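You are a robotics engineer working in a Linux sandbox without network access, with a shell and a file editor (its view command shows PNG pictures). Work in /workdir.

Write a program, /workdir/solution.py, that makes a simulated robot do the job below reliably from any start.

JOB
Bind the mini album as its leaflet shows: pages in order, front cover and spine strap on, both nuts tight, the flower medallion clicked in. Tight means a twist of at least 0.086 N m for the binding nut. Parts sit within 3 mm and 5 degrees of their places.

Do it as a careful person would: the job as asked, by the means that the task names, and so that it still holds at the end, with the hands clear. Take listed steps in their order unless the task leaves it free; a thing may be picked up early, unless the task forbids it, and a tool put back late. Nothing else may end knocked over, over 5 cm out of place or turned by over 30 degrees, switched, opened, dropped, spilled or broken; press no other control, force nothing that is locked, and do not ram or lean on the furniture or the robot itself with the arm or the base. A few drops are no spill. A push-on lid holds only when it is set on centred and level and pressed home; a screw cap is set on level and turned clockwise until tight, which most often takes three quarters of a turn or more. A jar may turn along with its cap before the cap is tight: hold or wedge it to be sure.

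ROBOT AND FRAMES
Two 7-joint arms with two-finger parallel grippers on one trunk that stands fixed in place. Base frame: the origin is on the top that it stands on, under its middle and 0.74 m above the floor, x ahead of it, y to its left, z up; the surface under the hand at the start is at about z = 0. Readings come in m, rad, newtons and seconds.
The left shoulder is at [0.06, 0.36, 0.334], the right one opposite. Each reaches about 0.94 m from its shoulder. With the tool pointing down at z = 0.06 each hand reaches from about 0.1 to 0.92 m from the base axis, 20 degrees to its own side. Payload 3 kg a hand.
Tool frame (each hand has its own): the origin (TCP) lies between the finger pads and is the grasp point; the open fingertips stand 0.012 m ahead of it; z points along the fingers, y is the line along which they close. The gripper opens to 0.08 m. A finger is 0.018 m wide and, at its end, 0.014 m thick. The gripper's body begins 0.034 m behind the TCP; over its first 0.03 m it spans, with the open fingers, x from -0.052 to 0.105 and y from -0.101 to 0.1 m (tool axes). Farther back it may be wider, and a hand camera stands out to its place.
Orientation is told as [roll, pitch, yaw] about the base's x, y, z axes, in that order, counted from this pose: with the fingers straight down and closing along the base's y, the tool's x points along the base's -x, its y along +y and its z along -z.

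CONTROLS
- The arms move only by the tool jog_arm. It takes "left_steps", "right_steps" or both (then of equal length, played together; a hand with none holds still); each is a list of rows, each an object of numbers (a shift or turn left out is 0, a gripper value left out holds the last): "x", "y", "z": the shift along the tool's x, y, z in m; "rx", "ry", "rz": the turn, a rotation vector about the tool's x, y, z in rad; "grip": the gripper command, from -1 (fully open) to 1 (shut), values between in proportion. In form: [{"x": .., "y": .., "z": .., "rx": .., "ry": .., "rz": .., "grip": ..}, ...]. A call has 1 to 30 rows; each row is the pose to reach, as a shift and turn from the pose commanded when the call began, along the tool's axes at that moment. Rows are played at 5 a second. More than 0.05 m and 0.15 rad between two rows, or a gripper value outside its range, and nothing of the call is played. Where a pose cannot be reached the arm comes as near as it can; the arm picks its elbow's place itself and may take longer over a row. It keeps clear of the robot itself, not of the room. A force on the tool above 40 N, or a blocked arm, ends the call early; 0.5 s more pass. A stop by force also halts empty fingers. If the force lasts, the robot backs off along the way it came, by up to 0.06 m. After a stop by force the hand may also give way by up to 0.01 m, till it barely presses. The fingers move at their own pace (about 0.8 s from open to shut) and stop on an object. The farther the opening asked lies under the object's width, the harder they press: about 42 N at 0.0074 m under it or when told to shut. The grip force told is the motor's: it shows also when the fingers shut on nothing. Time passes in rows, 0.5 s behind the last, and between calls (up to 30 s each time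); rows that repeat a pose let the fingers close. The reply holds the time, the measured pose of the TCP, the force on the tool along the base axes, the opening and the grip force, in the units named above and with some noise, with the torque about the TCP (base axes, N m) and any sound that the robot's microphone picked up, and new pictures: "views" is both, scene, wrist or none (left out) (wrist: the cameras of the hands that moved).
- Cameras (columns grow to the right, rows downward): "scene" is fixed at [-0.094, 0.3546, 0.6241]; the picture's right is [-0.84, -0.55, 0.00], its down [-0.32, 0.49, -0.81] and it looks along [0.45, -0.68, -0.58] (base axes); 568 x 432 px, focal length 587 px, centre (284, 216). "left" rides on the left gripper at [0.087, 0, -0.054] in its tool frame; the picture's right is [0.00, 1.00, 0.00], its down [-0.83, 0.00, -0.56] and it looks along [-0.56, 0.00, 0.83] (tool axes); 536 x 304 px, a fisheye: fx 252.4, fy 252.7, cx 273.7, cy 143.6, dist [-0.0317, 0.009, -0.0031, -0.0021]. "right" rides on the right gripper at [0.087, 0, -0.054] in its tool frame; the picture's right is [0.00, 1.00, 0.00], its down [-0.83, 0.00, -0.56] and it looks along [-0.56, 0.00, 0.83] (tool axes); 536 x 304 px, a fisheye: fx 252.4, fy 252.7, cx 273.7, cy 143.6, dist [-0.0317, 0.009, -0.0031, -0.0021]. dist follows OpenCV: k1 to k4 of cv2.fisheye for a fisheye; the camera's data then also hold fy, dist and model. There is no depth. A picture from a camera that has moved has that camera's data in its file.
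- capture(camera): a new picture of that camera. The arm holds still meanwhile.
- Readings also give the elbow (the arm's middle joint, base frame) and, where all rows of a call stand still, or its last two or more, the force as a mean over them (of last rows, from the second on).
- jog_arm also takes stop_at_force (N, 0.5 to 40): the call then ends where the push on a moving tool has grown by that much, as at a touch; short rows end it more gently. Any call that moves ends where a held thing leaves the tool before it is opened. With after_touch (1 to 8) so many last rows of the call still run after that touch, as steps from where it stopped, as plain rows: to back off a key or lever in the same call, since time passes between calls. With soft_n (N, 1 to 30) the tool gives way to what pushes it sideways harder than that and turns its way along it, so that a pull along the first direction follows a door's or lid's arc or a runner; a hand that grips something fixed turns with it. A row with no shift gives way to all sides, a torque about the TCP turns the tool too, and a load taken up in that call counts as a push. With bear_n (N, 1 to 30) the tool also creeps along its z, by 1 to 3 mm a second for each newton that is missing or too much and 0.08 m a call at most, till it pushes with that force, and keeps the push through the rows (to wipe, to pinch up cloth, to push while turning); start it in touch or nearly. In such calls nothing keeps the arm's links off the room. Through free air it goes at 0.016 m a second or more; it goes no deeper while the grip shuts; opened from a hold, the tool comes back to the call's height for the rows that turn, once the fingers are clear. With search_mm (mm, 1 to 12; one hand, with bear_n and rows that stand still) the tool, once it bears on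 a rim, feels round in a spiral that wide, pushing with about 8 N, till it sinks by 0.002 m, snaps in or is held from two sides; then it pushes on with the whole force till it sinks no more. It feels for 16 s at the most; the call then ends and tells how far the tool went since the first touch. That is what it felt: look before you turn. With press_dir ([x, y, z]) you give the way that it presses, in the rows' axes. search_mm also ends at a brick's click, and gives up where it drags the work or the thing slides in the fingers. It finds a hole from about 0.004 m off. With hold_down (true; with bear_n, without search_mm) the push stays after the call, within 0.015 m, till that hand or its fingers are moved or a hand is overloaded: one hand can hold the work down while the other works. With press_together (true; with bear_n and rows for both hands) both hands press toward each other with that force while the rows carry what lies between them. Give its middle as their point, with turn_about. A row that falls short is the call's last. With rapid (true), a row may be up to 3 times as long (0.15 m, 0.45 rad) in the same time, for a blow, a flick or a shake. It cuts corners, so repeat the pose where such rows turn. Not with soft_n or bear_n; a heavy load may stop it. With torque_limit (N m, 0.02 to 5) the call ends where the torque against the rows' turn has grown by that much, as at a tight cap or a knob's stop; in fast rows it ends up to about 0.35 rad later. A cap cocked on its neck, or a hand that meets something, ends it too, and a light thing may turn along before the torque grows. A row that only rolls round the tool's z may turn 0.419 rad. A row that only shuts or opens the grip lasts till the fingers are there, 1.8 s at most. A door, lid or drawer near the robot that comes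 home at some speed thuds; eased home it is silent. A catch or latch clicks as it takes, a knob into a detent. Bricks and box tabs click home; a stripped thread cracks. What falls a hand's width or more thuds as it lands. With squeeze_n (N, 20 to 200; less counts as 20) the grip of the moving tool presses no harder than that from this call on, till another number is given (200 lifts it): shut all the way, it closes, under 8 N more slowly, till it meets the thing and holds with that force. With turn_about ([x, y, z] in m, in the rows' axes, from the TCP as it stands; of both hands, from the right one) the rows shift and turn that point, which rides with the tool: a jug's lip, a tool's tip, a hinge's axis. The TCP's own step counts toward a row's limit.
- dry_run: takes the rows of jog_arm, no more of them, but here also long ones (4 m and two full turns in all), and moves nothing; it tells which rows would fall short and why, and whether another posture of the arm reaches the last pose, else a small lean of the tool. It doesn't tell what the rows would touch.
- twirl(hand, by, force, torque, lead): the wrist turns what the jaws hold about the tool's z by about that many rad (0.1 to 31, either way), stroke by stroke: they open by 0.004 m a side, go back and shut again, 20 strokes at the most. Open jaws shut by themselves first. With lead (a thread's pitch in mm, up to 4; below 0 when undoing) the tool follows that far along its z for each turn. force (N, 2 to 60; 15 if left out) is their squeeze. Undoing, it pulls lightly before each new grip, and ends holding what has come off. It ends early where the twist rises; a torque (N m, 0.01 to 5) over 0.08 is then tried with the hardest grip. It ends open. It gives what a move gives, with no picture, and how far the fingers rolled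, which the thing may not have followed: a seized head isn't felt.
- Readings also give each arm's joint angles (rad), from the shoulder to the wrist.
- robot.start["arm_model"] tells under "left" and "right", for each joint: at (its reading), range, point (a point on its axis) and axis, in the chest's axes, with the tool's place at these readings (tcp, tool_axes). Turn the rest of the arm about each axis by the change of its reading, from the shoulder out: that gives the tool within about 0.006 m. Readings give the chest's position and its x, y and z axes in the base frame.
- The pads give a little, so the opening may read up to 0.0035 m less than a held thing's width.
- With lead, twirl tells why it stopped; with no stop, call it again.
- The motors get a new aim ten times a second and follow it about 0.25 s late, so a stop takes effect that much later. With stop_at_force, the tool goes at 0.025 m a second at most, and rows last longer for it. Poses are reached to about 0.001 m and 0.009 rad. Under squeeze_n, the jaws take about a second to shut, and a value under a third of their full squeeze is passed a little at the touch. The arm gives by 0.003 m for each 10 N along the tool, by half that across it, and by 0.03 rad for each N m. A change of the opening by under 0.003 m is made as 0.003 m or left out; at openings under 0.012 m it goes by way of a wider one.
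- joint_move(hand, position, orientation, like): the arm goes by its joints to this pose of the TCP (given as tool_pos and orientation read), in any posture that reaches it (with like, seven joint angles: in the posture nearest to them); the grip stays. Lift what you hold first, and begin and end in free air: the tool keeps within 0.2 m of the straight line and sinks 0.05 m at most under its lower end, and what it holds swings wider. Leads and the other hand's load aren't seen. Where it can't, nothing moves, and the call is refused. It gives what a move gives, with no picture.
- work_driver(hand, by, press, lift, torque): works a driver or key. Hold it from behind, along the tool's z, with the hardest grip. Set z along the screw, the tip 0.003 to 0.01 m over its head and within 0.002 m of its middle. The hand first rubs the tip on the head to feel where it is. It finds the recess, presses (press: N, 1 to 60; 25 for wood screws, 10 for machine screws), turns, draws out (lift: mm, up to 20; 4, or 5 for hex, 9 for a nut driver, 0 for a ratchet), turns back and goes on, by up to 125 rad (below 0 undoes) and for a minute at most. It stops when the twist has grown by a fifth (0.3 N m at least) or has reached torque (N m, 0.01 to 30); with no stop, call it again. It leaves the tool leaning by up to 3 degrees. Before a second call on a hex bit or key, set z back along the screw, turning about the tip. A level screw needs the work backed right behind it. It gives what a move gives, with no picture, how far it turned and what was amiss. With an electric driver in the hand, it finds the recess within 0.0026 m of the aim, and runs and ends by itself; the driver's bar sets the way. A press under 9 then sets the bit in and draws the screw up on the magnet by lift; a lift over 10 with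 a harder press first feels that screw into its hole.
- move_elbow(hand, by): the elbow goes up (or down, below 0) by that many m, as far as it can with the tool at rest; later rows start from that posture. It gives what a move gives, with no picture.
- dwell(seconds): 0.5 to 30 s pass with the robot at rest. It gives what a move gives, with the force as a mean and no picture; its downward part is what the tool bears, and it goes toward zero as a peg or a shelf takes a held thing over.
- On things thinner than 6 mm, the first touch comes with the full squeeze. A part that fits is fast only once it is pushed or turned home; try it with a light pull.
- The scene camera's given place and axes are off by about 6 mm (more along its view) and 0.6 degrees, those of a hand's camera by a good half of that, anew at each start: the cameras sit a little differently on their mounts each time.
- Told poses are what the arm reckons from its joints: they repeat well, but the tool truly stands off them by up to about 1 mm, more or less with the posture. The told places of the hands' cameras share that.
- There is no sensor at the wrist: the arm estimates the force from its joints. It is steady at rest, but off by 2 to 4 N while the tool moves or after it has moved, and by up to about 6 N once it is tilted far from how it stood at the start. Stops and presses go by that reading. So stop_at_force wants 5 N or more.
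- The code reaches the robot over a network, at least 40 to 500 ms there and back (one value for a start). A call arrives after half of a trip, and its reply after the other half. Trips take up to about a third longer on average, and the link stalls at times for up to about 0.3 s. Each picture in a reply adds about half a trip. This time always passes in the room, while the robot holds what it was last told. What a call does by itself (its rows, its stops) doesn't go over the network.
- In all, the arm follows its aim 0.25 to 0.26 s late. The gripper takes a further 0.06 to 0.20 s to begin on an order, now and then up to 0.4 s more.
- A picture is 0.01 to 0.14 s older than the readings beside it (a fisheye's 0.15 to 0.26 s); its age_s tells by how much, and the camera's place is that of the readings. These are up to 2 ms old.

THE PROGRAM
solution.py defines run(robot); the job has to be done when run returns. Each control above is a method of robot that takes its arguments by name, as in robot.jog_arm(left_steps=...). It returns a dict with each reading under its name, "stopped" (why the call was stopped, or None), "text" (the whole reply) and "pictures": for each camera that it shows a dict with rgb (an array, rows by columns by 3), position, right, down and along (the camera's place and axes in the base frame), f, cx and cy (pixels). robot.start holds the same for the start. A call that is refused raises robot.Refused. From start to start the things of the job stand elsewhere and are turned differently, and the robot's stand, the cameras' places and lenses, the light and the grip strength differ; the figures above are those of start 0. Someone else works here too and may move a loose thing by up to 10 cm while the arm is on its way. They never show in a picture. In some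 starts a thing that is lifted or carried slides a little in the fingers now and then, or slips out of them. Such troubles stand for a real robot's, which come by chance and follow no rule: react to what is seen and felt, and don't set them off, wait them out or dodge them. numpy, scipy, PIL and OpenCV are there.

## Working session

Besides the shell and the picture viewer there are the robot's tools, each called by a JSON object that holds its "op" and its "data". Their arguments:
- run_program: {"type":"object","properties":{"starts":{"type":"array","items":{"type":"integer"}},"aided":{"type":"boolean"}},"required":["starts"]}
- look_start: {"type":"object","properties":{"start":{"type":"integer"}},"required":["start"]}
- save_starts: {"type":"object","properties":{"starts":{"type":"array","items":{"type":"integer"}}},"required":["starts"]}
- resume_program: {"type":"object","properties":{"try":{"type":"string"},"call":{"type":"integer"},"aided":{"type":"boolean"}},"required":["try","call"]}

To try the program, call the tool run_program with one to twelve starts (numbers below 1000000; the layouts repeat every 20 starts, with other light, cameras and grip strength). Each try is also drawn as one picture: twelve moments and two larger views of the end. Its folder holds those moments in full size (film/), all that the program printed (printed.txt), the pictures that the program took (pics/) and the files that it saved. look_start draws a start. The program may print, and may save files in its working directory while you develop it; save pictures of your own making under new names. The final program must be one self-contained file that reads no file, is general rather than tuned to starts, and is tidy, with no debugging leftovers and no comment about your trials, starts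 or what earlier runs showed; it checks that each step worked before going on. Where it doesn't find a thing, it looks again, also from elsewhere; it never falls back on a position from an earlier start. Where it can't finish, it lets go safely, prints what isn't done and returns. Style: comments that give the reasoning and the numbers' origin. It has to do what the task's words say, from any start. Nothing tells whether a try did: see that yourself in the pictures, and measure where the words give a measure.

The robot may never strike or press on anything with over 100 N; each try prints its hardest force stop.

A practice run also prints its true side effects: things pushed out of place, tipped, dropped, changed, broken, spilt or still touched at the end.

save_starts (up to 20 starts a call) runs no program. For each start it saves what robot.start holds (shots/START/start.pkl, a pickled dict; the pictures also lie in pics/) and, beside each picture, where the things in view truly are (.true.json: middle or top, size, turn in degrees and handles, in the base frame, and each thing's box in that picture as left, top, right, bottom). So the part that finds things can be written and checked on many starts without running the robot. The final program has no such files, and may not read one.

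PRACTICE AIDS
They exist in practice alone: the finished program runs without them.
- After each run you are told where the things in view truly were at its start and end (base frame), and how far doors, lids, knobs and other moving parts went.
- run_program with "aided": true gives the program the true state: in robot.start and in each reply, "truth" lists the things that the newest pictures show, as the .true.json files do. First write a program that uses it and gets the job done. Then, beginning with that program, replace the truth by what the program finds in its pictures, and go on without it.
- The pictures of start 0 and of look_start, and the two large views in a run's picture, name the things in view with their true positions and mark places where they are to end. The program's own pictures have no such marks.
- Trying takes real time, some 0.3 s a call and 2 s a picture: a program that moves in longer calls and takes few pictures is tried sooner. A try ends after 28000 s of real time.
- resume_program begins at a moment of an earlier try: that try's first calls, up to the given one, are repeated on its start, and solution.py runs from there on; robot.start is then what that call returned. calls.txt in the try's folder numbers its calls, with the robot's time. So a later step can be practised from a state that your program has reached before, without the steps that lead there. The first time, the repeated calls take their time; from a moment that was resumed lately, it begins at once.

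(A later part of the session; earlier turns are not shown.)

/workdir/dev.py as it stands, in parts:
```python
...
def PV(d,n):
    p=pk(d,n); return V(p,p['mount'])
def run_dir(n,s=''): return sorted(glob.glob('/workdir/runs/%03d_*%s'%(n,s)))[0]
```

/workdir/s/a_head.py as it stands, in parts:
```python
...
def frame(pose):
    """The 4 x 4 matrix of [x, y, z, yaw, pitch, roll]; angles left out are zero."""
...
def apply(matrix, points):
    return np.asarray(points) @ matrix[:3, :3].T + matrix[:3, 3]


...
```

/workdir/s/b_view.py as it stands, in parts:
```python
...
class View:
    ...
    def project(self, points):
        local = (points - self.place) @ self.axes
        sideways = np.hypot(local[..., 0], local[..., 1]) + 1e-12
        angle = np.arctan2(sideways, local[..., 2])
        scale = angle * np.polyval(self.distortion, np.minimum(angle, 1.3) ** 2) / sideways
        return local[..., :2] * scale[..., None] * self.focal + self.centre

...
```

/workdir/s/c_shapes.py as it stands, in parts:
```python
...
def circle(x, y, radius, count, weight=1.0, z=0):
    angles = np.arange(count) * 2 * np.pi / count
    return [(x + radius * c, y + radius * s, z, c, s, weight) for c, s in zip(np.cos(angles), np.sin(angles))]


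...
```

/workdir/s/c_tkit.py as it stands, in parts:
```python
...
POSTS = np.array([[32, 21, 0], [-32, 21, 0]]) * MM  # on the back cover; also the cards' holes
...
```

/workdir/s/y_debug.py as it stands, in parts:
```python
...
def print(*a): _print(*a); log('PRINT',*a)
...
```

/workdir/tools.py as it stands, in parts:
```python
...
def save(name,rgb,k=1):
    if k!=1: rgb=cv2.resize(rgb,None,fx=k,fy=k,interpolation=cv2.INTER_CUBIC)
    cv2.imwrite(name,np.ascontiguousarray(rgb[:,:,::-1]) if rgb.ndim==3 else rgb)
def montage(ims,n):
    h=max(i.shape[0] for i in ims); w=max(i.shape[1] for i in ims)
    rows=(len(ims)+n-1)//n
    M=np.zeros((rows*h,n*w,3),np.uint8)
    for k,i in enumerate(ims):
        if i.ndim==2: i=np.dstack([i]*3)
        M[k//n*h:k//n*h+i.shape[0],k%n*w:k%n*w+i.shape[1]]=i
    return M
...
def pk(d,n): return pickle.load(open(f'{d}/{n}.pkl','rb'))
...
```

```bash
cd /workdir && cat s/f_find.py
```

```text
# ------------------------------------------------------------------------------ finding things

LOOSE = [0.005, 0.005, 0.004, 0.1, 0.02, 0.02]  # how far off a card's first sighting may be
FLAT = [0.005, 0.005, 0.0003, 0.1, 0.002, 0.002]  # the same for one that is known to lie flat
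# Hand poses (x, y, z, yaw, pitch) from which the left camera covers the top before the robot.
LEFT_VIEWS = [(0.30, 0.06, 0.2, 0, 0.5), (0.35, 0, 0.18, 0, 0.15), (0.35, -0.25, 0.18, 0, 0.15),
              (0.29, -0.27, 0.2, 0, 0.5), (0.28, -0.1, 0.2, 0, 0.5), (0.29, -0.15, 0.19, -1.5, 0.2),
              (0.22, -0.12, 0.19, -2.7, 0.2)]
# The right camera's are counted from the y of the rightmost card, as a wall may stand beyond it.
RIGHT_VIEWS = [(0.33, 0.06, 0.2, 0, 0.5), (0.35, 0.16, 0.18, 0, 0.15), (0.33, 0.28, 0.19, 0, 0.35),
               (0.3, 0.3, 0.19, 1.4, 0.2)]


def level(pose, z):
    """The frame at the same place and yaw, level and at height z."""
    x, y, _, yaw, _, _ = pose_of(pose)
    return frame([x, y, z, yaw])


def apart(a, b):
    """Distance of two frames as seen from above."""
    return gap(a[:2, 3], b[:2, 3])


def turn_between(a, b):
    return pose_of(np.linalg.inv(a) @ b)[3]


def tilt_of(pose):
    return np.arccos(min(1, pose[2, 2]))


def hover(pose):
    return at_height(pose, max(CARRY_Z, pose[2] + 0.04))


class Lookout:
    """Both hands, and what their cameras have found."""

    def __init__(self, robot):
        self.robot = robot
        self.hands = self.left, self.right = Hand(robot, "left"), Hand(robot, "right")
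        self.leads = {}  # for each loose part: where it may lie, likeliest first
        self.album = None  # the album's frame, on the table
        self.top = BACK  # the card that lies uppermost on it
        self.bound = []  # the posts whose nuts are tight
        self.views = []
        self.viewpoints = {self.left: LEFT_VIEWS}

    def go(self, hand, pose, opening=None):
        other = self.right if hand is self.left else self.left
        if not (other.park() and hand.travel(pose, opening)):
            raise Trouble(f"the {hand.side} hand did not get to {np.round(pose[:4], 2).tolist()}")

    def look_round(self, hand, poses):
        for pose in poses:
            try:
                self.go(hand, np.r_[pose, 0], None if hand.load else 0.08)
                yield hand.look()
            except Trouble as trouble:
                print("Skipping a viewpoint:", trouble)

    @staticmethod
    def scan(views, part, z):
        """Sightings of a part in wide views: (merit, view, pose), best first."""
        return sorted(((merit, view, pose) for view in views
                       for merit, pose in locate(view, part, (0.3, view.place[1]), (0.24, 0.3), z)),
                      key=lambda sighting: -sighting[0])

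    def first_look(self, hand):
        """Look round with one hand, and calibrate its camera on the cards that it sees."""
        views, sightings = list(self.look_round(hand, self.viewpoints[hand])), {}
        for part in [BACK] + CARDS:
            seen = [(view, pose) for merit, view, pose in self.scan(views, part, part.rest) if merit > 1.8]
            seen = [(view, pose) for view, pose in seen
                    if apart(pose, seen[0][1]) < 0.011 and abs(turn_between(pose, seen[0][1])) < 0.1]
            if seen:
                sightings[part] = seen
        if not sightings:
            raise Trouble(f"the {hand.side} camera sees no card")
        hand.calibrate(sightings)
        for view in views:
            view.remount(hand.mount)
        self.views += views
        for part, ((view, pose), *_) in sightings.items():
            self.leads.setdefault(part, [part.shape.fit([view], pose, LOOSE)[0]])

    def survey(self):
        for hand in self.hands:
            hand.park()
        self.first_look(self.left)
        row = sorted((self.leads[part][0] for part in CARDS if part in self.leads), key=lambda pose: pose[1, 3])
        for hand in self.hands:
            hand.row = row[-1]
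        self.viewpoints[self.right] = np.add(RIGHT_VIEWS, [0, row[0][1, 3], 0, 0, 0])
        self.first_look(self.right)
        self.album = level(self.leads.pop(BACK)[0], 0)
        for part in (STRAP, MEDALLION, NUT):
            leads = []
            for _, _, pose in self.scan(self.views, part, part.rest):
                if all(apart(pose, other) > 0.012 for other in leads):
                    leads.append(pose)
            self.leads[part] = leads[:4]

    def search(self, part, near):
        """Look for a part again from all viewpoints, the nearest first; yields what may be it."""
        for hand in self.hands:
            for view in self.look_round(hand, sorted(self.viewpoints[hand], key=lambda pose: gap(pose, near))):
                seen = [sighting for z in (part.thickness, part.rest) for sighting in self.scan([view], part, z)]
                poses = [pose for _, _, pose in sorted(seen, key=lambda sighting: -sighting[0])]
                yield from [pose for pose in poses if self.is_loose(part, pose)][:2]

    def is_loose(self, part, pose):
        return part is not NUT or all(gap(pose[:2, 3], apply(self.album, post)) > 0.012 for post in self.bound)

    def sight(self, view, part, lead):
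        """The likeliest sighting of the part around a lead, or None."""
        for z in (lead[2, 3], part.thickness, part.rest):
            found = [(merit - 4 * apart(pose, lead), pose)
                     for merit, pose in locate(view, part, lead[:2, 3], (0.15, 0.15), z) if self.is_loose(part, pose)]
            if found:
                pose = max(found, key=lambda sighting: sighting[0])[1]
                if part.period < 4:  # of the yaws at which it looks the same, keep the lead's
                    turn = turn_between(pose, lead)
                    pose = pose @ frame([0, 0, 0, np.round(turn / part.period) * part.period if part.period else turn])
                return pose
        return None

    def measure(self, hand, part, view, pose):
        """The exact pose of a part that the hand has just sighted, or None if it is not that part.

        A small part takes a second picture, from 0.05 m aside, to show its height.
        """
        if part not in CARDS:
            here = hand.pose
            sides = [np.r_[apply(level(frame(here), here[2]), [0, y, 0]), here[3:]] for y in (0.05, -0.05)]
            self.go(hand, next((side for side in sides if hand.can(side)), at_height(here, here[2] + 0.05)))
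            second = hand.look()
            other = self.sight(second, part, pose)
            if other is None:
                return None
            tilts = {MEDALLION: [0.3, 0.3], STRAP: [0.1, 1e-5]}.get(part, [1e-5, 1e-5])
            pose, share = part.shape.triangulate([(view, pose), (second, other)],
                                                 [0.01, 0.01, 0.01, 0.1 if part.period else 1e-5, *tilts])
            if share < 0.5 or not part.thickness - 0.004 < pose[2, 3] < 0.05:
                return None
            # Where it lies level, or at the kit's height, that is surer than the two pictures.
            if tilt_of(pose) < 0.13:
                z = part.rest if abs(pose[2, 3] - part.rest) < 0.0015 else pose[2, 3]
                pose, _ = part.shape.fit([view], level(pose, z), [0.002, 0.002, 1e-5, 0.05 if part.period else 1e-5, 1e-5, 1e-5])
        elif tilt_of(pose) < 0.03:
            pose = level(pose, pose[2, 3])
        return pose

    def look_at_album(self, hand, yaw):
        """A close picture of the whole album, from beside it if a long load would hide it."""
        over = frame(np.r_[self.album[:3, 3], yaw])
        for side in (0.09, -0.09) if hand.load and hand.load.period else (0, 0.05, -0.05):
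            for ahead in (0.02, 0):
                pose = np.r_[apply(over, [ahead, side, CARRY_Z]), yaw, 0, 0]
                if hand.can(pose):
                    self.go(hand, pose)
                    return hand.look()
        raise Trouble("the album cannot be looked at")

    def see_album(self, view):
        """Measure the album by its top card; returns how far it has turned since the last look."""
        last = level(self.album, self.top.seat)
        guesses = [level(pose, self.top.seat) for _, pose in
                   locate(view, self.top, last[:2, 3], (0.16, 0.16), self.top.seat)]
        pose, share = self.top.shape.best_fit([view], guesses + [last], FLAT)
        if share < 0.5:
            raise Trouble("the album is not where it was")
        self.album = level(pose, 0)
        return turn_between(last, pose)

    def find_album(self, hand, yaw):
        """Look at the album, and again from the right place if it has been moved."""
        for _ in range(3):
            last, view = self.album, self.look_at_album(hand, yaw)
            self.see_album(view)
            if apart(last, self.album) < 0.02:
                return view
        raise Trouble("the album keeps moving")
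```

```bash
cd /workdir && cat s/g_job.py s/y_debug.py s/z_1.py mk.sh res.py
```

```text
# ----------------------------------------------------------------------------------------- job

PAGE_GRIP = -0.004  # between the rails (0.018 from a card's middle), a little away from the brush
# TCP over a part's top while it is held. The fingertips then end 5 mm under the top of a flat
# part, and 3.5 mm over a nut's foot, which lets it be set on a post beside the strap's ridge.
OVER = {NUT: 0.0035, MEDALLION: 0.0065, STRAP: 0.0075}
NUT_START = 0.034  # a nut's top when its thread meets the post's
# A hole finds its rounded post from 1.4 mm off. After a miss the aim goes round at that distance.
HOPS = np.array([(0, 0), (0, 1), (-1, -0.5), (1, -0.5), (0, -1.4), (1.3, 0.8), (-1.3, 0.8)]) * 1.1 * MM


def opening_for(part):
    return part.width + 0.014


def grasps(part):
    """Poses of the hand in the frame of a part that it holds."""
    yaws = (0, np.pi) if part.period else np.arange(24) * np.pi / 12
    over = OVER.get(part, 0.007)
    # A pitched finger reaches lower with the corner of its 18 mm wide end.
    return [frame([PAGE_GRIP * (part in CARDS), 0, over + TIPS * np.cos(pitch) + 0.009 * abs(np.sin(pitch)) - TIPS, 0])
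            @ frame([0, 0, 0, yaw, pitch]) for pitch in (0, -0.25, 0.3, 0.55) for yaw in yaws]


class Job(Lookout):
    def __init__(self, robot):
        super().__init__(robot)
        self.post = POSTS[0]  # the one that gets the next nut

    def seats(self, part, album, held):
        """Poses of a hand that holds the part as `held` and has it in its place on the album."""
        place = {STRAP: POSTS.mean(0), MEDALLION: SOCKET, NUT: self.post}.get(part, np.zeros(3))
        hands = [album @ frame([*place[:2], part.seat, yaw]) @ np.linalg.inv(held)
                 for yaw in np.arange(0, 6.2, part.period or np.pi / 12)]
        if part is MEDALLION:  # the fingers close along the spine, clear of the strap
            hands = [pose for pose in hands if abs(np.sin(turn_between(album, pose))) > 0.75]
        return [pose_of(pose) for pose in hands]

    def option(self, part, pose, album):
        """The plainest hand and grasp that take the part at this pose and bring it to the album."""
        def cost(option):
            hand, grasp = option
            yaw, pitch, roll = np.abs(pose_of(pose @ grasp)[3:])
            return 2 * roll + pitch + 1.5 * abs(pose_of(grasp)[4]) + 0.05 * yaw + 0.1 * (hand is self.right)

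        for hand, grasp in sorted(((hand, grasp) for grasp in grasps(part) for hand in self.hands), key=cost):
            goal = pose_of(pose @ grasp)
            if hand.can(goal, hover(goal)) and any(map(hand.can, self.seats(part, album, np.linalg.inv(grasp)))):
                return hand, grasp
        return None

    # ----- picking up

    def close_in(self, part, lead):
        """Follow a lead till the part is measured: hand, grasp and pose, or None."""
        pose = None
        for _ in range(4):
            option = self.option(part, lead, self.album)
            if option is None:
                return None
            hand, grasp = option
            self.go(hand, hover(pose_of(lead @ grasp)), opening_for(part))
            view = hand.look()
            pose = self.sight(view, part, lead)
            if pose is not None and apart(pose, lead) < 0.02:
                pose = self.measure(hand, part, view, pose)
            if pose is None:
                return None
            last, lead = lead, pose
            change = Rotation.from_matrix((np.linalg.inv(last) @ pose)[:3, :3]).magnitude()
            if apart(pose, last) < 0.015 and change < 0.2 and hand.can(pose_of(pose @ grasp)):
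                return hand, grasp, pose
        return None

    def pick(self, part, lead):
        """Take the part that a lead points to; returns the hand that holds it, or None."""
        found = self.close_in(part, lead)
        if found is None:
            return None
        hand, grasp, pose = found
        self.leads[part].insert(0, pose)
        goal = pose_of(pose @ grasp)
        tips = apply(frame(goal), [[x, y * (opening_for(part) / 2 + 0.014), -TIPS] for x in (-0.009, 0.009) for y in (-1, 1)])
        goal[2] += max(0, 0.0003 - tips[:, 2].min())  # the fingertips stay off the table
        self.go(hand, hover(goal))
        hand.approach(goal, 0.02, 0.008, 0)
        hand.shut(20)
        if not hand.grips(part):
            hand.open(opening_for(part))
            raise Trouble(f"the fingers missed the {part.name}")
        self.leads[part].pop(0)
        hand.load, hand.held = part, np.linalg.inv(frame(hand.measured())) @ pose
        hand.see_load(hand.look(), on_support=True)
        hand.rise()
        return hand

    def fetch(self, part):
        """The hand that holds the part, after taking it from wherever it lies."""
        leads = self.leads.setdefault(part, [])
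        near = leads[0][:2, 3] if leads else self.album[:2, 3]
        for hand in self.hands:
            if hand.load is part:
                if hand.grips(part):
                    return hand
                near = hand.pose
                leads.insert(0, level(frame(hand.pose) @ hand.held, part.thickness))
                hand.open(opening_for(part))
        while leads:
            if hand := self.pick(part, leads.pop(0)):
                return hand
        for lead in self.search(part, near):
            if hand := self.pick(part, lead):
                return hand
        raise Trouble(f"the {part.name} is not to be found")

    def put_in(self, part, place):
        for _ in range(5):
            try:
                return place(self.fetch(part))
            except Trouble as trouble:
                print("Trying again:", trouble)
                for hand in self.hands:
                    hand.rise()
        raise Trouble(f"the {part.name} is not in its place")

    # ----- setting down

    def aim(self, hand):
        """The pose at which the hand has its load in place, with the least turn from here."""
        poses = [pose for pose in self.seats(hand.load, self.album, hand.held) if hand.can(pose)]
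        if not poses:
            raise Trouble(f"the {hand.side} hand does not reach the album")
        return min(poses, key=lambda pose: abs(hand.unwind(pose)[3] - hand.pose[3]))

    def insert(self, hand, entry, depth, is_in):
        """Lower the load into its place and let go of it.

        Its top is at `entry` when it meets the album, and is lowered by `depth` from there.
        `is_in` judges its pose after that.
        """
        part = hand.load
        hand.see_load(self.find_album(hand, self.aim(hand)[3]))
        self.go(hand, at_height(self.aim(hand), CARRY_Z))
        lift = entry - part.seat
        hand.approach(self.aim(hand), lift + 0.016)
        hand.see_load(hand.look())
        for hop in HOPS:
            goal = hand.approach(self.aim(hand) + np.r_[hop, np.zeros(4)], lift + 0.01, lift + 0.006, lift + 0.002)
            hand.move(at_height(goal, goal[2] + lift - depth(goal[2] + lift)), step=0.0012, stop_at_force=TOUCH)
            if is_in(hand.see_load(hand.look())):
                hand.open(opening_for(part))
                hand.rise()
                return
            hand.rise(goal[2] + lift + 0.01)
        raise Trouble(f"the {part.name} does not go into its place")

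    def thread(self, hand):
        """Lower a card or the strap on to both posts and let it drop the rest of the way."""
        part = hand.load
        holes = POSTS - (part is STRAP) * POSTS.mean(0)
        # The fingertips stop 2 mm over the stack, which they would drag, and over the nut board.
        lowest = max(part.seat - part.thickness + 0.002, 0.0095) + TIPS
        self.insert(hand, POST_TIP + part.thickness, lambda z: z - lowest,
                    lambda pose: apply(pose, holes)[:, 2].max() < POST_TIP)
        if part in CARDS:
            self.top = part

    def start_nut(self, hand):
        self.insert(hand, POST_TIP + NUT.thickness, lambda z: 0.003, lambda pose: pose[2, 3] < NUT_START + MM)

    def stroke(self, hand, start, angle, step, squeeze, press):
        """Grip the nut, turn it clockwise while bearing on it, let go and turn back."""
        turns = np.linspace(0, angle, int(np.ceil(angle / step)) + 1)
        back = np.linspace(angle, 0, int(np.ceil(angle / 0.41)) + 1)
        poses = [start] + [start - [0, 0, press, turn, 0, 0] for turn in turns]
        grips = [0] + [None] * (len(turns) + 1) + [0.024]
        poses += [start - [0, 0, 0, turn, 0, 0] for turn in np.r_[angle, back]]
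        if not hand.jog(poses, grips, squeeze_n=squeeze):
            raise Trouble("a stroke on the nut was stopped")

    def sweep_at(self, hand, place):
        """The longest clockwise turn that the hand can make here: its first yaw and its angle."""
        first = hand.unwind(np.r_[place, 0, 0, 0])[3]
        yaws = first + np.arange(-31, 32) * 0.205
        good = [hand.has_room(pose) and hand.at_ease(pose) for pose in (np.r_[place, yaw, 0, 0] for yaw in yaws)]
        runs = [(len(list(takewhile(bool, good[i::-1][:17]))) - 1, -abs(yaws[i] - 1.64), i) for i in range(len(yaws))]
        count, _, i = max(runs)
        return yaws[i], count * 0.205

    def see_nut(self, hand, yaw):
        """The pose of the nut on the present post."""
        self.find_album(hand, yaw)
        lead = self.album @ frame([*self.post[:2], 0.032])
        self.go(hand, np.r_[lead[:2, 3], CARRY_Z, yaw, 0, 0], 0.04)
        view = hand.look()
        pose = self.sight(view, NUT, lead)
        pose = None if pose is None else self.measure(hand, NUT, view, pose)
        if pose is None or apart(pose, lead) > 0.004:
            raise Trouble("the nut is not on its post")
        return pose

    def click_in(self, hand):
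        self.insert(hand, MEDALLION.seat + 0.0025, lambda z: 0.0025, lambda pose: pose[2, 3] < MEDALLION.seat + 0.0019)

# ---- debugging only
import pickle, json, time, os
LOG=open('log.txt','w')
_print=print
def log(*a): _print(*a,file=LOG,flush=True)
def mm(x): return np.round(np.asarray(x)*1000,1).tolist()
TRUTH={}; COUNT=[0]
def tnote(rep):
    seen={}
    for t in rep.get('truth') or []: seen.setdefault(t['name'],[]).append(t)
    TRUTH.update(seen)
def tshow(*names): return [(n[:12],t['centre'],t['yaw']+90,t['tilt']) for n in names for t in TRUTH.get(n,[])]
def _look(self):
    self.reading=self.robot.dwell(seconds=0.5)
    rep=self.robot.capture(camera=self.side); tnote(rep); COUNT[0]+=1
    pickle.dump(dict(pic=rep['pictures'][self.side],truth=rep.get('truth'),cmd=self.pose,side=self.side,meas=self.measured(),mount=self.mount,held=self.held,load=self.load and self.load.name),open('v%03d.pkl'%COUNT[0],'wb'))
    log('  v%03d'%COUNT[0],'t%.0f'%self.reading['time'],self.side,mm(self.measured()),'q3 %.2f'%self.read('joint angles')[2],'open',self.read('opening'),'F',self.read('contact_force'))
    return View(rep['pictures'][self.side],self.measured(),self.mount)
Hand.look=_look
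def spy(cls,name,show):
    f=getattr(cls,name)
    def g(self,*a,**k):
        r=f(self,*a,**k); log(name,*show(self,r,*a)); return r
    setattr(cls,name,g)
spy(Hand,'calibrate',lambda s,r,a:(mm(s.mount),{p.name[:3]:len(v) for p,v in a.items()}))
spy(Hand,'see_load',lambda s,r,*a:(s.load.name,'held',mm(pose_of(s.held)),'at',mm(pose_of(r)),'share %.2f'%SHARE[0],near(s.load,r)))
spy(Lookout,'see_album',lambda s,r,*a:(mm(pose_of(s.album)[[0,1,3]]),'share %.2f'%SHARE[0],near(BACK,s.album)))
SHARE=[0]
_bf=Shape.best_fit
def bf(self,*a):
    r=_bf(self,*a); SHARE[0]=r[1]; return r
Shape.best_fit=bf
def near(part,pose):
    ts=[t for n in TRUTH for t in TRUTH[n] if part.name.split()[-1] in n and (part.name.split()[-1]!='cover' or part.name in n) and 'board' not in n]
    if not ts or pose is None: return ''
    t=min(ts,key=lambda t:gap(t['centre'],pose[:2,3])); return 'T',mm(t['centre']),round(wrap(np.radians(t['yaw']+90))*1000),t['tilt'],mm(t['foot_top_z'])
spy(Lookout,'measure',lambda s,r,h,p,*l:(p.name,r is not None and mm(pose_of(r)),near(p,r)))
spy(Shape,'triangulate',lambda s,r,*a:(mm(pose_of(r[0])),r[1]))
spy(Lookout,'sight',lambda s,r,v,p,l:(p.name,r is not None and mm(pose_of(r))))
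def print(*a): _print(*a); log('PRINT',*a)
PARTS={p.name:p for p in [BACK,STRAP,NUT,MEDALLION]+CARDS}
def checkpoint(J,name):
    r=J.robot.dwell(seconds=0.5)
    L=lambda x: None if x is None else np.round(x,6).tolist()
    st=dict(time=r['time'],leads={p.name:[L(x) for x in l] for p,l in J.leads.items()},album=L(J.album),top=J.top.name,post=L(J.post),bound=L(J.bound),count=COUNT[0],
        hands=[dict(mount=L(h.mount),row=L(h.row),pose=L(h.pose),held=L(h.held),load=h.load and h.load.name,vp=L(J.viewpoints[h])) for h in J.hands],model={k:J.model[k] for k in J.model})
    json.dump(st,open('cp_%s.json'%name,'w')); log('CHECKPOINT',name,r['time'])
def restore(robot,st):
    for k,v in st['model'].items(): robot.start.setdefault(k,v)
    robot.start.update(st['model'])
    J=Job(robot); J.model=st['model']; A=lambda x: None if x is None else np.array(x)
    J.leads={PARTS[n]:[A(x) for x in l] for n,l in st['leads'].items()}; J.album=A(st['album']); J.top=PARTS[st['top']]; J.post=A(st['post']); J.bound=[A(x) for x in st['bound']]; COUNT[0]=st['count']
    for h,s in zip(J.hands,st['hands']):
        h.mount,h.row,h.pose,h.held,h.load=A(s['mount']),A(s['row']),A(s['pose']),A(s['held']),PARTS.get(s['load']); J.viewpoints[h]=A(s['vp'])
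    return J
def fresh(robot):
    tnote(robot.start); J=Job(robot); J.model=json.loads(json.dumps({k:robot.start[k] for k in ('arm_model','chest position')},default=lambda x:x.tolist())); return J
_jog=Arm.jog
def jog(self,poses,grips=None,**o):
    r=_jog(self,poses,grips,**o)
    extra=[l for l in self.reading['text'].split('\n') if not l.startswith(('left','right','chest','time','stops'))]
    extra=[l for l in extra if not l.startswith('stopped')]
    if not r or extra: log('  JOG',r,(self.reading['stopped'] or '')[11:70],mm(poses[-1]),mm(self.measured()),self.read('contact_force'),extra)
    return r
Arm.jog=jog
def scene(robot,*names):
    tnote(robot.capture(camera='scene')); return [(t['centre'],t['yaw']) for n in names for t in TRUTH.get(n,[])]

def run(robot):
    J=fresh(robot); t=time.time(); J.survey(); log('cpu',time.time()-t)
    for p,l in J.leads.items(): log(p.name,[mm(pose_of(x)[:4]) for x in l])
    checkpoint(J,'survey')
    for part in CARDS+[STRAP]:
        J.put_in(part,J.thread); checkpoint(J,part.name.split()[0])
    for i in (0,1):
        J.post=POSTS[i]
        J.put_in(NUT,J.start_nut); checkpoint(J,'nut%d'%i)
        hand=J.left
        yaw, angle = J.sweep_at(hand, apply(J.album, J.post) + [0, 0, 0.0388])
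        p=J.see_nut(hand,yaw)
        start = np.r_[p[:2,3],.0388, yaw, 0, 0]
        J.go(hand, at_height(start, CARRY_Z), 0.024)
        start = hand.approach(start, 0.015, 0.006, 0)
        log(scene(robot,'album back cover','binding nut'))
        for press,step,sq in [(.0012,.41,20)]*2+[(.003,.41,30)]*2+[(0,.41,20)]+[(.0012,.25,20)]*2+[(.003,.25,30)]*2:
            turns = np.linspace(0, angle, int(np.ceil(angle / step)) + 1)
            hand.jog([start]*2,[0],squeeze_n=sq); a=scene(robot,'album back cover'); m0=hand.measured()
            hand.jog([start - [0, 0, press, turn, 0, 0] for turn in np.r_[0,turns,angle,angle]]); F=hand.read('contact_force'); M=hand.read('moment'); b=scene(robot,'album back cover'); m1=hand.measured()
            hand.jog([start - [0, 0, 0, turn, 0, 0] for turn in np.r_[angle,np.linspace(angle,0,9),0]],[None,.024])
            log('S',press,step,sq,a,b,scene(robot,'album back cover'),mm(m0[:3]),mm(m1[:3]),F,M)
        hand.rise(); J.see_nut(hand,yaw); checkpoint(J,'screwed%d'%i)
        J.bound.append(J.post)
    J.put_in(MEDALLION,J.click_in); checkpoint(J,'medallion')
#!/bin/bash
cd /workdir
cat s/[a-h]_*.py s/y_debug.py $1 > solution.py
cat >> solution.py <<'X'

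_run=run
def run(robot):
    import traceback
    try: _run(robot)
    except Exception: log(traceback.format_exc()); _print('FAILED',traceback.format_exc()[-300:])
X
"""res.py RUN CHECKPOINT zscript : builds solution.py with the state embedded; prints the call to resume at"""
import sys,glob,json,subprocess,re
d=sorted(glob.glob('/workdir/runs/%s*'%sys.argv[1]))[0]
st=json.load(open(f'{d}/cp_{sys.argv[2]}.json'))
subprocess.run(['./mk.sh',sys.argv[3]])
open('/workdir/solution.py','a').write('\nSTATE=%r\n'%st)
L=[l for l in open(d+'/calls.txt') if 'dwell' in l]
def t(l): return float(l.split()[1])
print(d.split('/')[-1],st['time'],min(L,key=lambda l:abs(t(l)-st['time'])))
```

```bash
cd /workdir; cat tools.py dev.py; ls runs | tail -20
```

```text
import pickle, json, numpy as np, cv2
def load(s): return pickle.load(open(f'/workdir/shots/{s}/start.pkl','rb'))
def truth(s):
    out={}
    for c in ['scene','right','left']:
        for t in json.load(open(f'/workdir/shots/{s}/pics/000_{c}.true.json'))['things']:
            out[(t['name'],tuple(t['centre']))]=t
    return list(out.values())
def save(name,rgb,k=1):
    if k!=1: rgb=cv2.resize(rgb,None,fx=k,fy=k,interpolation=cv2.INTER_CUBIC)
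    cv2.imwrite(name,np.ascontiguousarray(rgb[:,:,::-1]) if rgb.ndim==3 else rgb)
def montage(ims,n):
    h=max(i.shape[0] for i in ims); w=max(i.shape[1] for i in ims)
    rows=(len(ims)+n-1)//n
    M=np.zeros((rows*h,n*w,3),np.uint8)
    for k,i in enumerate(ims):
        if i.ndim==2: i=np.dstack([i]*3)
        M[k//n*h:k//n*h+i.shape[0],k%n*w:k%n*w+i.shape[1]]=i
    return M
import glob
def last(pat='*'): return sorted(glob.glob(f'/workdir/runs/*start{pat}'))[-1]
def pk(d,n): return pickle.load(open(f'{d}/{n}.pkl','rb'))
def show(d,names,n=3,k=1.2,out='v/a.png',crop=None):
    ims=[]
    for x in names:
        p=list(pk(d,x)['pictures'].values())[0]; im=p['rgb']
        if 'dist' in p: im=im[::-1,::-1]
        if crop: im=im[crop[0]:crop[1],crop[2]:crop[3]]
        im=cv2.resize(im,None,fx=k,fy=k,interpolation=cv2.INTER_CUBIC); cv2.putText(im,x,(5,20),0,0.6,(255,255,0),2); ims.append(im)
    save(out,montage(ims,n))
def showc(d,names,n=3,k=1.0,out='/workdir/v/a.png'):
    ims=[]
    for x in names:
        try: p=pk(d,x)['pic']
        except Exception as e: continue
        im=p['rgb'][::-1,::-1]
        im=cv2.resize(im,None,fx=k,fy=k,interpolation=cv2.INTER_CUBIC); cv2.putText(im,x,(5,20),0,0.6,(255,255,0),2); ims.append(im)
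    save(out,montage(ims,n))
from tools import *
import os,re
for f in sorted(glob.glob('/workdir/s/[a-g]_*.py')): exec(open(f).read())
RUNS=sorted(glob.glob('/workdir/runs/015_*')+glob.glob('/workdir/runs/02[01]_*'))
NAMES=['green','purple','navy','yellow','red']
def TT(d):
    T=json.load(open(d+'/T.json')); o={}
    P=sorted(T['album page']+T['album front cover'],key=lambda t:-t['centre'][1])
    def f(t,z): return frame([t['centre'][0],t['centre'][1],z,np.radians(t['yaw']+90)])
    for n,t in zip(NAMES,P): o[n]=[f(t,.019 if n=='navy' else .0184)]
    o['back']=[f(T['album back cover'][0],.0027)]
    o['nut']=[f(t,.020) for t in T.get('binding nut',[])]
    o['strap']=[f(T['spine strap'][0],.018)]
    o['medallion']=[f(t,t['centre'][2]+.007) for t in T['flower medallion'][:1]]
    return o
def views(d,pat='.*'):
    for f in sorted(glob.glob(d+'/*.pkl')):
        n=os.path.basename(f)[:-4]
        if re.fullmatch(pat,n): yield n,pk(d,n)
def rgb8(sh): return np.clip(np.exp(sh)-12,0,255).astype(np.uint8)

def V(p,m=np.zeros(6)): return View(p['pic'],p.get('meas',p.get('cmd')),m)
np.set_printoptions(precision=2,suppress=True,linewidth=170)
def PV(d,n):
    p=pk(d,n); return V(p,p['mount'])
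def run_dir(n,s=''): return sorted(glob.glob('/workdir/runs/%03d_*%s'%(n,s)))[0]
021_start20
021_start25
021_start27
021_start28
021_start29
021_start30
021_start31
021_start34
021_start36
022_start30
023_start30
024_start30
025_start30
026_start30
027_start30
028_start30
029_start30
030_start30
031_start30
032_start16
```

```bash
cd /workdir && grep -n "" runs/032_start16/log.txt | cut -c1-260 | sed -n 15,140p
```

```text
15:red page [[444.4, -340.4, 17.8, 74.5]]
16:green page [[418.4, 10.8, 17.7, 72.1]]
17:yellow page [[437.4, -252.3, 18.5, 72.1]]
18:purple page [[424.4, -76.9, 18.6, 72.0]]
19:front cover [[431.1, -165.0, 18.7, 72.8]]
20:spine strap [[247.0, 46.9, 18.0, 62.8], [442.9, -319.1, 18.0, 68.1]]
21:flower medallion [[243.6, -18.2, 23.6, -0.0], [378.0, 167.9, 23.6, 0.0], [397.0, -287.9, 23.6, 0.0], [437.7, -284.6, 23.6, 0.0]]
22:binding nut [[279.6, -277.2, 20.0, -0.0], [300.2, -231.4, 20.0, 0.0]]
23:CHECKPOINT survey 114.4
24:  v012 t126 left [439.8, -341.2, 64.6, 73.0, -9.0, 3.0] q3 0.48 open 0.072 F [-0.8, 0.5, -1.3]
25:sight red page [444.1, -339.8, 18.2, 71.2, -2.0, -1.1]
26:measure red page [444.1, -339.8, 18.2, 71.2, 0.0, 0.0] ('T', [444.0, -340.0, 17.0], 70, 0, [16.0, 19.0])
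27:  v013 t136 left [440.1, -340.0, 25.4, 64.0, 0.0, 0.0] q3 0.47 open 0.0571 F [0.3, 0.1, -0.2]
28:see_load red page held [4.1, 0.5, -6.9, 3.4, -2.2, 0.0] at [444.2, -339.3, 18.5, 67.4, -2.2, 0.0] share 0.95 ('T', [444.0, -339.0, 17.0], 70, 0, [16.0, 19.0])
29:  JOG False row 14 (left hand): the held thing left the tool; the comma [311.9, -26.9, 65.0, -159.3, 0.0, 0.0] [312.0, -26.7, 65.1, -161.0, 0.0, 2.0] [-0.2, -0.3, 1.0] []
30:PRINT Trying again: the left hand did not get to [0.31, -0.03, 0.06, -0.16]
31:  v014 t147 left [311.7, -26.6, 65.0, -161.0, 0.0, 2.0] q3 0.69 open 0.0725 F [-0.1, -0.2, -0.5]
32:sight red page [316.2, -28.5, 8.8, -115.3, 131.8, -2.3]
33:measure red page [316.2, -28.5, 8.8, -115.3, 131.8, -2.3] ('T', [316.0, -28.0, 8.0], -105, 8, [0.0, 16.0])
34:  v015 t157 left [313.2, -27.8, 16.8, -115.0, 134.0, -3.0] q3 0.63 open 0.0571 F [0.4, 0.6, 1.4]
35:see_load red page held [3.8, 0.4, -7.5, -0.4, -2.1, 2.1] at [316.0, -27.8, 8.9, -115.3, 131.9, -1.0] share 0.97 ('T', [316.0, -28.0, 8.0], -105, 8, [0.0, 16.0])
36:  v016 t163 left [311.5, -27.0, 65.0, -157.0, -1.0, -1.0] q3 0.66 open 0.0571 F [-0.2, 0.8, 0.0]
37:see_album [278.1, -112.0, -156.9] share 0.93 ('T', [278.0, -112.0, 12.0], -157, 0, [0.0, 24.0])
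38:see_load red page held [3.8, 0.5, -7.3, -0.9, -3.4, 5.1] at [315.4, -27.1, 57.7, -157.9, -4.4, 4.1] share 0.95 ('T', [315.0, -27.0, 57.0], -157, 0, [55.0, 58.0])
39:  v017 t169 left [274.4, -111.9, 49.9, -155.0, 2.0, -4.0] q3 0.63 open 0.0571 F [0.2, 0.8, -0.5]
40:see_load red page held [3.5, 0.5, -7.2, -2.0, -0.0, 1.9] at [277.9, -111.9, 42.7, -157.0, 2.0, -2.2] share 0.95 ('T', [278.0, -112.0, 41.0], -157, 0, [40.0, 43.0])
41:  v018 t177 left [275.0, -111.9, 21.4, -155.0, 1.0, -3.0] q3 0.56 open 0.0571 F [0.4, 0.8, -0.2]
42:see_load red page held [3.5, 0.4, -7.3, -2.2, 0.8, 1.0] at [278.5, -112.0, 14.1, -157.2, 1.8, -2.0] share 0.93 ('T', [279.0, -112.0, 13.0], -157, 0, [12.0, 14.0])
43:CHECKPOINT red 182.9
44:  v019 t187 left [414.8, 10.4, 65.3, 73.0, -5.0, -5.0] q3 0.59 open 0.0721 F [0.6, 1.8, 0.0]
45:sight green page [418.7, 11.3, 17.8, 71.1, -5.3, -3.2]
46:measure green page [418.7, 11.3, 17.8, 71.1, 0.0, 0.0] ('T', [418.0, 11.0, 17.0], 70, 0, [16.0, 19.0])
47:  v020 t197 left [414.5, 11.3, 25.4, 65.0, 3.0, -8.0] q3 0.51 open 0.0571 F [-0.4, 0.2, 0.5]
48:see_load green page held [4.2, 0.3, -7.3, 3.8, -7.5, 7.4] at [418.6, 11.8, 18.1, 68.9, -4.5, -0.6] share 0.97 ('T', [418.0, 12.0, 17.0], 70, 0, [16.0, 19.0])
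49:  v021 t203 left [312.3, -26.3, 64.5, -160.0, 3.0, 1.0] q3 0.67 open 0.0571 F [0.3, 0.5, 1.0]
50:see_album [278.8, -112.2, -157.0] share 0.97 ('T', [278.0, -112.0, 12.0], -157, 0, [0.0, 24.0])
51:see_load green page held [4.2, 0.5, -7.2, 4.8, -8.9, 8.7] at [316.5, -26.5, 57.2, -155.2, -5.9, 9.8] share 1.00 ('T', [316.0, -27.0, 56.0], -157, 1, [55.0, 58.0])
52:  v022 t208 left [274.9, -112.2, 49.2, -166.0, 7.0, -7.0] q3 0.63 open 0.0571 F [1.9, 0.7, 1.1]
53:see_load green page held [4.2, 0.5, -7.1, 4.0, -8.5, 8.4] at [279.0, -112.4, 42.0, -161.9, -1.4, 1.4] share 0.97 ('T', [279.0, -112.0, 4.0], -157, 0, [3.0, 6.0])
54:  v023 t217 left [274.9, -112.1, 21.8, -163.0, 4.0, -10.0] q3 0.56 open 0.0571 F [0.7, 0.6, 2.1]
55:see_load green page held [4.2, 0.5, -7.3, 4.2, -7.9, 7.6] at [279.1, -112.4, 14.5, -158.7, -3.9, -2.4] share 0.97 ('T', [279.0, -112.0, 4.0], -157, 0, [3.0, 6.0])
56:CHECKPOINT green 222.3
57:  v024 t226 left [433.0, -252.3, 65.0, 72.0, -2.0, -3.0] q3 0.54 open 0.0721 F [1.0, 1.3, -0.1]
58:sight yellow page [437.5, -252.1, 18.3, 71.4, -2.5, -3.1]
59:measure yellow page [437.5, -252.1, 18.3, 71.4, 0.0, 0.0] ('T', [438.0, -252.0, 17.0], 70, 0, [16.0, 19.0])
60:  v025 t237 left [434.1, -253.3, 25.4, 71.0, 2.0, 3.0] q3 0.53 open 0.0571 F [0.3, -1.7, 0.9]
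61:see_load yellow page held [3.5, 0.6, -6.9, 1.2, -3.4, -4.0] at [437.5, -252.4, 18.5, 72.1, -1.4, -1.0] share 0.97 ('T', [438.0, -253.0, 17.0], 70, 0, [16.0, 19.0])
62:  v026 t244 left [312.6, -26.1, 64.7, -159.0, -2.0, 3.0] q3 0.66 open 0.0571 F [-0.9, 0.2, 0.7]
63:see_album [278.7, -112.6, -159.9] share 1.00 ('T', [278.0, -112.0, 12.0], -157, 0, [0.0, 24.0])
64:see_load yellow page held [3.7, 0.5, -7.1, -1.7, -4.2, -5.0] at [316.3, -26.2, 57.6, -160.7, -6.2, -2.0] share 0.95 ('T', [316.0, -26.0, 57.0], -157, 0, [55.0, 58.0])
65:  v027 t249 left [275.3, -112.1, 49.9, -159.0, 4.0, 10.0] q3 0.63 open 0.0571 F [-0.5, 1.2, -0.1]
66:see_load yellow page held [3.7, 0.4, -7.0, -1.0, -4.6, -4.7] at [279.0, -112.2, 42.9, -160.0, -0.6, 5.3] share 1.00 ('T', [279.0, -112.0, 4.0], -157, 0, [3.0, 6.0])
67:  JOG False row 12 (left hand): the force on the tool changed by as muc [275.0, -112.2, 21.5, -158.6, 6.3, 2.9] [275.5, -112.8, 26.9, -157.0, 3.0, 8.0] [-0.8, -0.3, 1.6] []
68:  v028 t257 left [275.6, -112.8, 26.9, -157.0, 3.0, 8.0] q3 0.57 open 0.0571 F [-0.8, -0.1, 1.5]
69:see_load yellow page held [3.6, 0.6, -7.1, 0.2, -5.5, -2.6] at [279.2, -112.7, 19.8, -156.8, -2.5, 5.4] share 0.97 ('T', [279.0, -113.0, 7.0], -157, 0, [6.0, 8.0])
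70:CHECKPOINT yellow 262.7
71:  v029 t266 left [420.1, -76.2, 65.1, 68.0, 9.0, -2.0] q3 0.59 open 0.0721 F [0.0, -0.1, -0.8]
72:sight purple page [425.0, -76.4, 18.2, 70.7, -3.9, -4.0]
73:measure purple page [425.0, -76.4, 18.2, 70.7, 0.0, 0.0] ('T', [425.0, -76.0, 17.0], 70, 0, [16.0, 19.0])
74:  v030 t276 left [420.9, -76.7, 25.0, 70.0, 4.0, 0.0] q3 0.51 open 0.0571 F [-0.8, -0.2, 0.8]
75:see_load purple page held [4.2, 0.4, -6.9, -0.8, -7.0, -2.5] at [425.0, -76.0, 18.1, 69.2, -3.0, -2.5] share 0.90 ('T', [425.0, -76.0, 17.0], 70, 0, [16.0, 19.0])
76:  v031 t282 left [312.6, -25.8, 65.0, -160.0, 4.0, 2.0] q3 0.67 open 0.0571 F [0.4, 0.5, -1.8]
77:PRINT Trying again: the album is not where it was
78:  v032 t288 left [312.6, -25.8, 65.0, -160.0, 4.0, 2.0] q3 0.67 open 0.0571 F [0.4, 0.5, -1.8]
79:PRINT Trying again: the album is not where it was
80:  v033 t293 left [312.6, -25.8, 65.0, -160.0, 4.0, 2.0] q3 0.67 open 0.0571 F [0.4, 0.5, -1.8]
81:PRINT Trying again: the album is not where it was
82:  v034 t298 left [312.6, -25.8, 65.0, -160.0, 4.0, 2.0] q3 0.67 open 0.0571 F [0.4, 0.5, -1.7]
83:PRINT Trying again: the album is not where it was
84:  v035 t303 left [312.6, -25.8, 65.0, -160.0, 4.0, 2.0] q3 0.67 open 0.0571 F [0.4, 0.5, -1.8]
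85:PRINT Trying again: the album is not where it was
86:Traceback (most recent call last):
87:  File "solution.py", line 1182, in run
88:    try: _run(robot)
89:         ~~~~^^^^^^^
90:  File "solution.py", line 1158, in run
91:    J.put_in(part,J.thread); checkpoint(J,part.name.split()[0])
92:    ~~~~~~~~^^^^^^^^^^^^^^^
93:  File "solution.py", line 1004, in put_in
94:    raise Trouble(f"the {part.name} is not in its place")
95:<run_path>.Trouble: the purple page is not in its place
96:
```

View /workdir/start0/pics/000_scene.png

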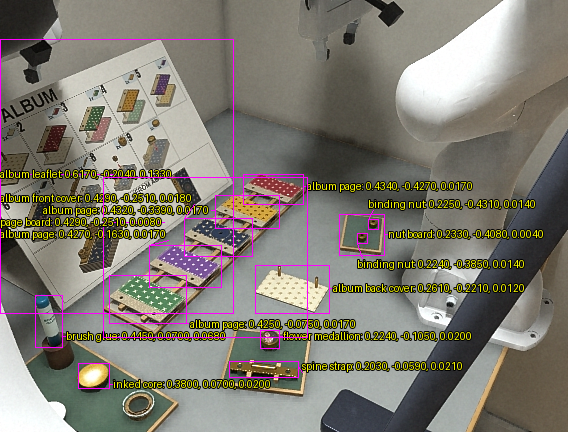

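```bash
cd /workdir && cat > t21.py <<'X'
from dev import *
d=run_dir(32)
for n in ['v016','v018','v028','v031']:
    p=pk(d,n)
    for t in p['truth']:
        if 'album' in t['name'] and abs(t['centre'][0]-.278)<.02: print(n,t)
ims=[]
for n in ['v016','v021','v026','v031']:
    v=PV(d,n); p=pk(d,n)
    A=frame([.2785,-.1122,0,-.157])
    for post in POSTS:
        c=v.project(apply(A,post+[0,0,.013])).astype(int)
        im=p['pic']['rgb']; im=cv2.copyMakeBorder(im,50,50,50,50,0)
        cr=im[c[1]+50-35:c[1]+50+35,c[0]+50-35:c[0]+50+35]
        cr=cv2.resize(cr,None,fx=5,fy=5,interpolation=cv2.INTER_CUBIC)
        for z in (.0027,.0173,.024):
            q=(v.project(apply(A,post+[0,0,z]))-c+35+.5)*5
            cv2.circle(cr,tuple(q.astype(int)),2,(0,255,255),-1)
        ims.append(cr[::-1,::-1])
save('v/a.png',montage(ims,4))
X
python t21.py
```

```text
v016 {'name': 'album back cover', 'centre': [0.278, -0.112, 0.012], 'size': [0.058, 0.1, 0.024], 'yaw': -99.0, 'tilt': 0, 'foot_top_z': [0.0, 0.024]}
v018 {'name': 'album back cover', 'centre': [0.278, -0.112, 0.012], 'size': [0.058, 0.1, 0.024], 'yaw': -99.0, 'tilt': 0, 'foot_top_z': [0.0, 0.024]}
v018 {'name': 'album page', 'centre': [0.279, -0.112, 0.013], 'size': [0.058, 0.1, 0.002], 'yaw': -99.0, 'tilt': 0, 'foot_top_z': [0.012, 0.014]}
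v028 {'name': 'album back cover', 'centre': [0.279, -0.113, 0.012], 'size': [0.058, 0.1, 0.024], 'yaw': -99.0, 'tilt': 0, 'foot_top_z': [0.0, 0.024]}
v028 {'name': 'album page', 'centre': [0.279, -0.112, 0.004], 'size': [0.058, 0.1, 0.002], 'yaw': -99.0, 'tilt': 0, 'foot_top_z': [0.003, 0.006]}
v028 {'name': 'album page', 'centre': [0.279, -0.113, 0.007], 'size': [0.058, 0.1, 0.002], 'yaw': -99.0, 'tilt': 0, 'foot_top_z': [0.006, 0.008]}
v028 {'name': 'album page', 'centre': [0.279, -0.113, 0.019], 'size': [0.058, 0.1, 0.002], 'yaw': -99.0, 'tilt': 0, 'foot_top_z': [0.018, 0.02]}
v031 {'name': 'album back cover', 'centre': [0.279, -0.112, 0.012], 'size': [0.058, 0.1, 0.024], 'yaw': -99.0, 'tilt': 0, 'foot_top_z': [0.0, 0.024]}
v031 {'name': 'album page', 'centre': [0.279, -0.112, 0.004], 'size': [0.058, 0.1, 0.002], 'yaw': -99.0, 'tilt': 0, 'foot_top_z': [0.003, 0.006]}
v031 {'name': 'album page', 'centre': [0.279, -0.112, 0.007], 'size': [0.058, 0.1, 0.002], 'yaw': -99.0, 'tilt': 0, 'foot_top_z': [0.006, 0.008]}
v031 {'name': 'album page', 'centre': [0.279, -0.112, 0.015], 'size': [0.058, 0.1, 0.002], 'yaw': -99.0, 'tilt': 9, 'foot_top_z': [0.008, 0.023]}
```

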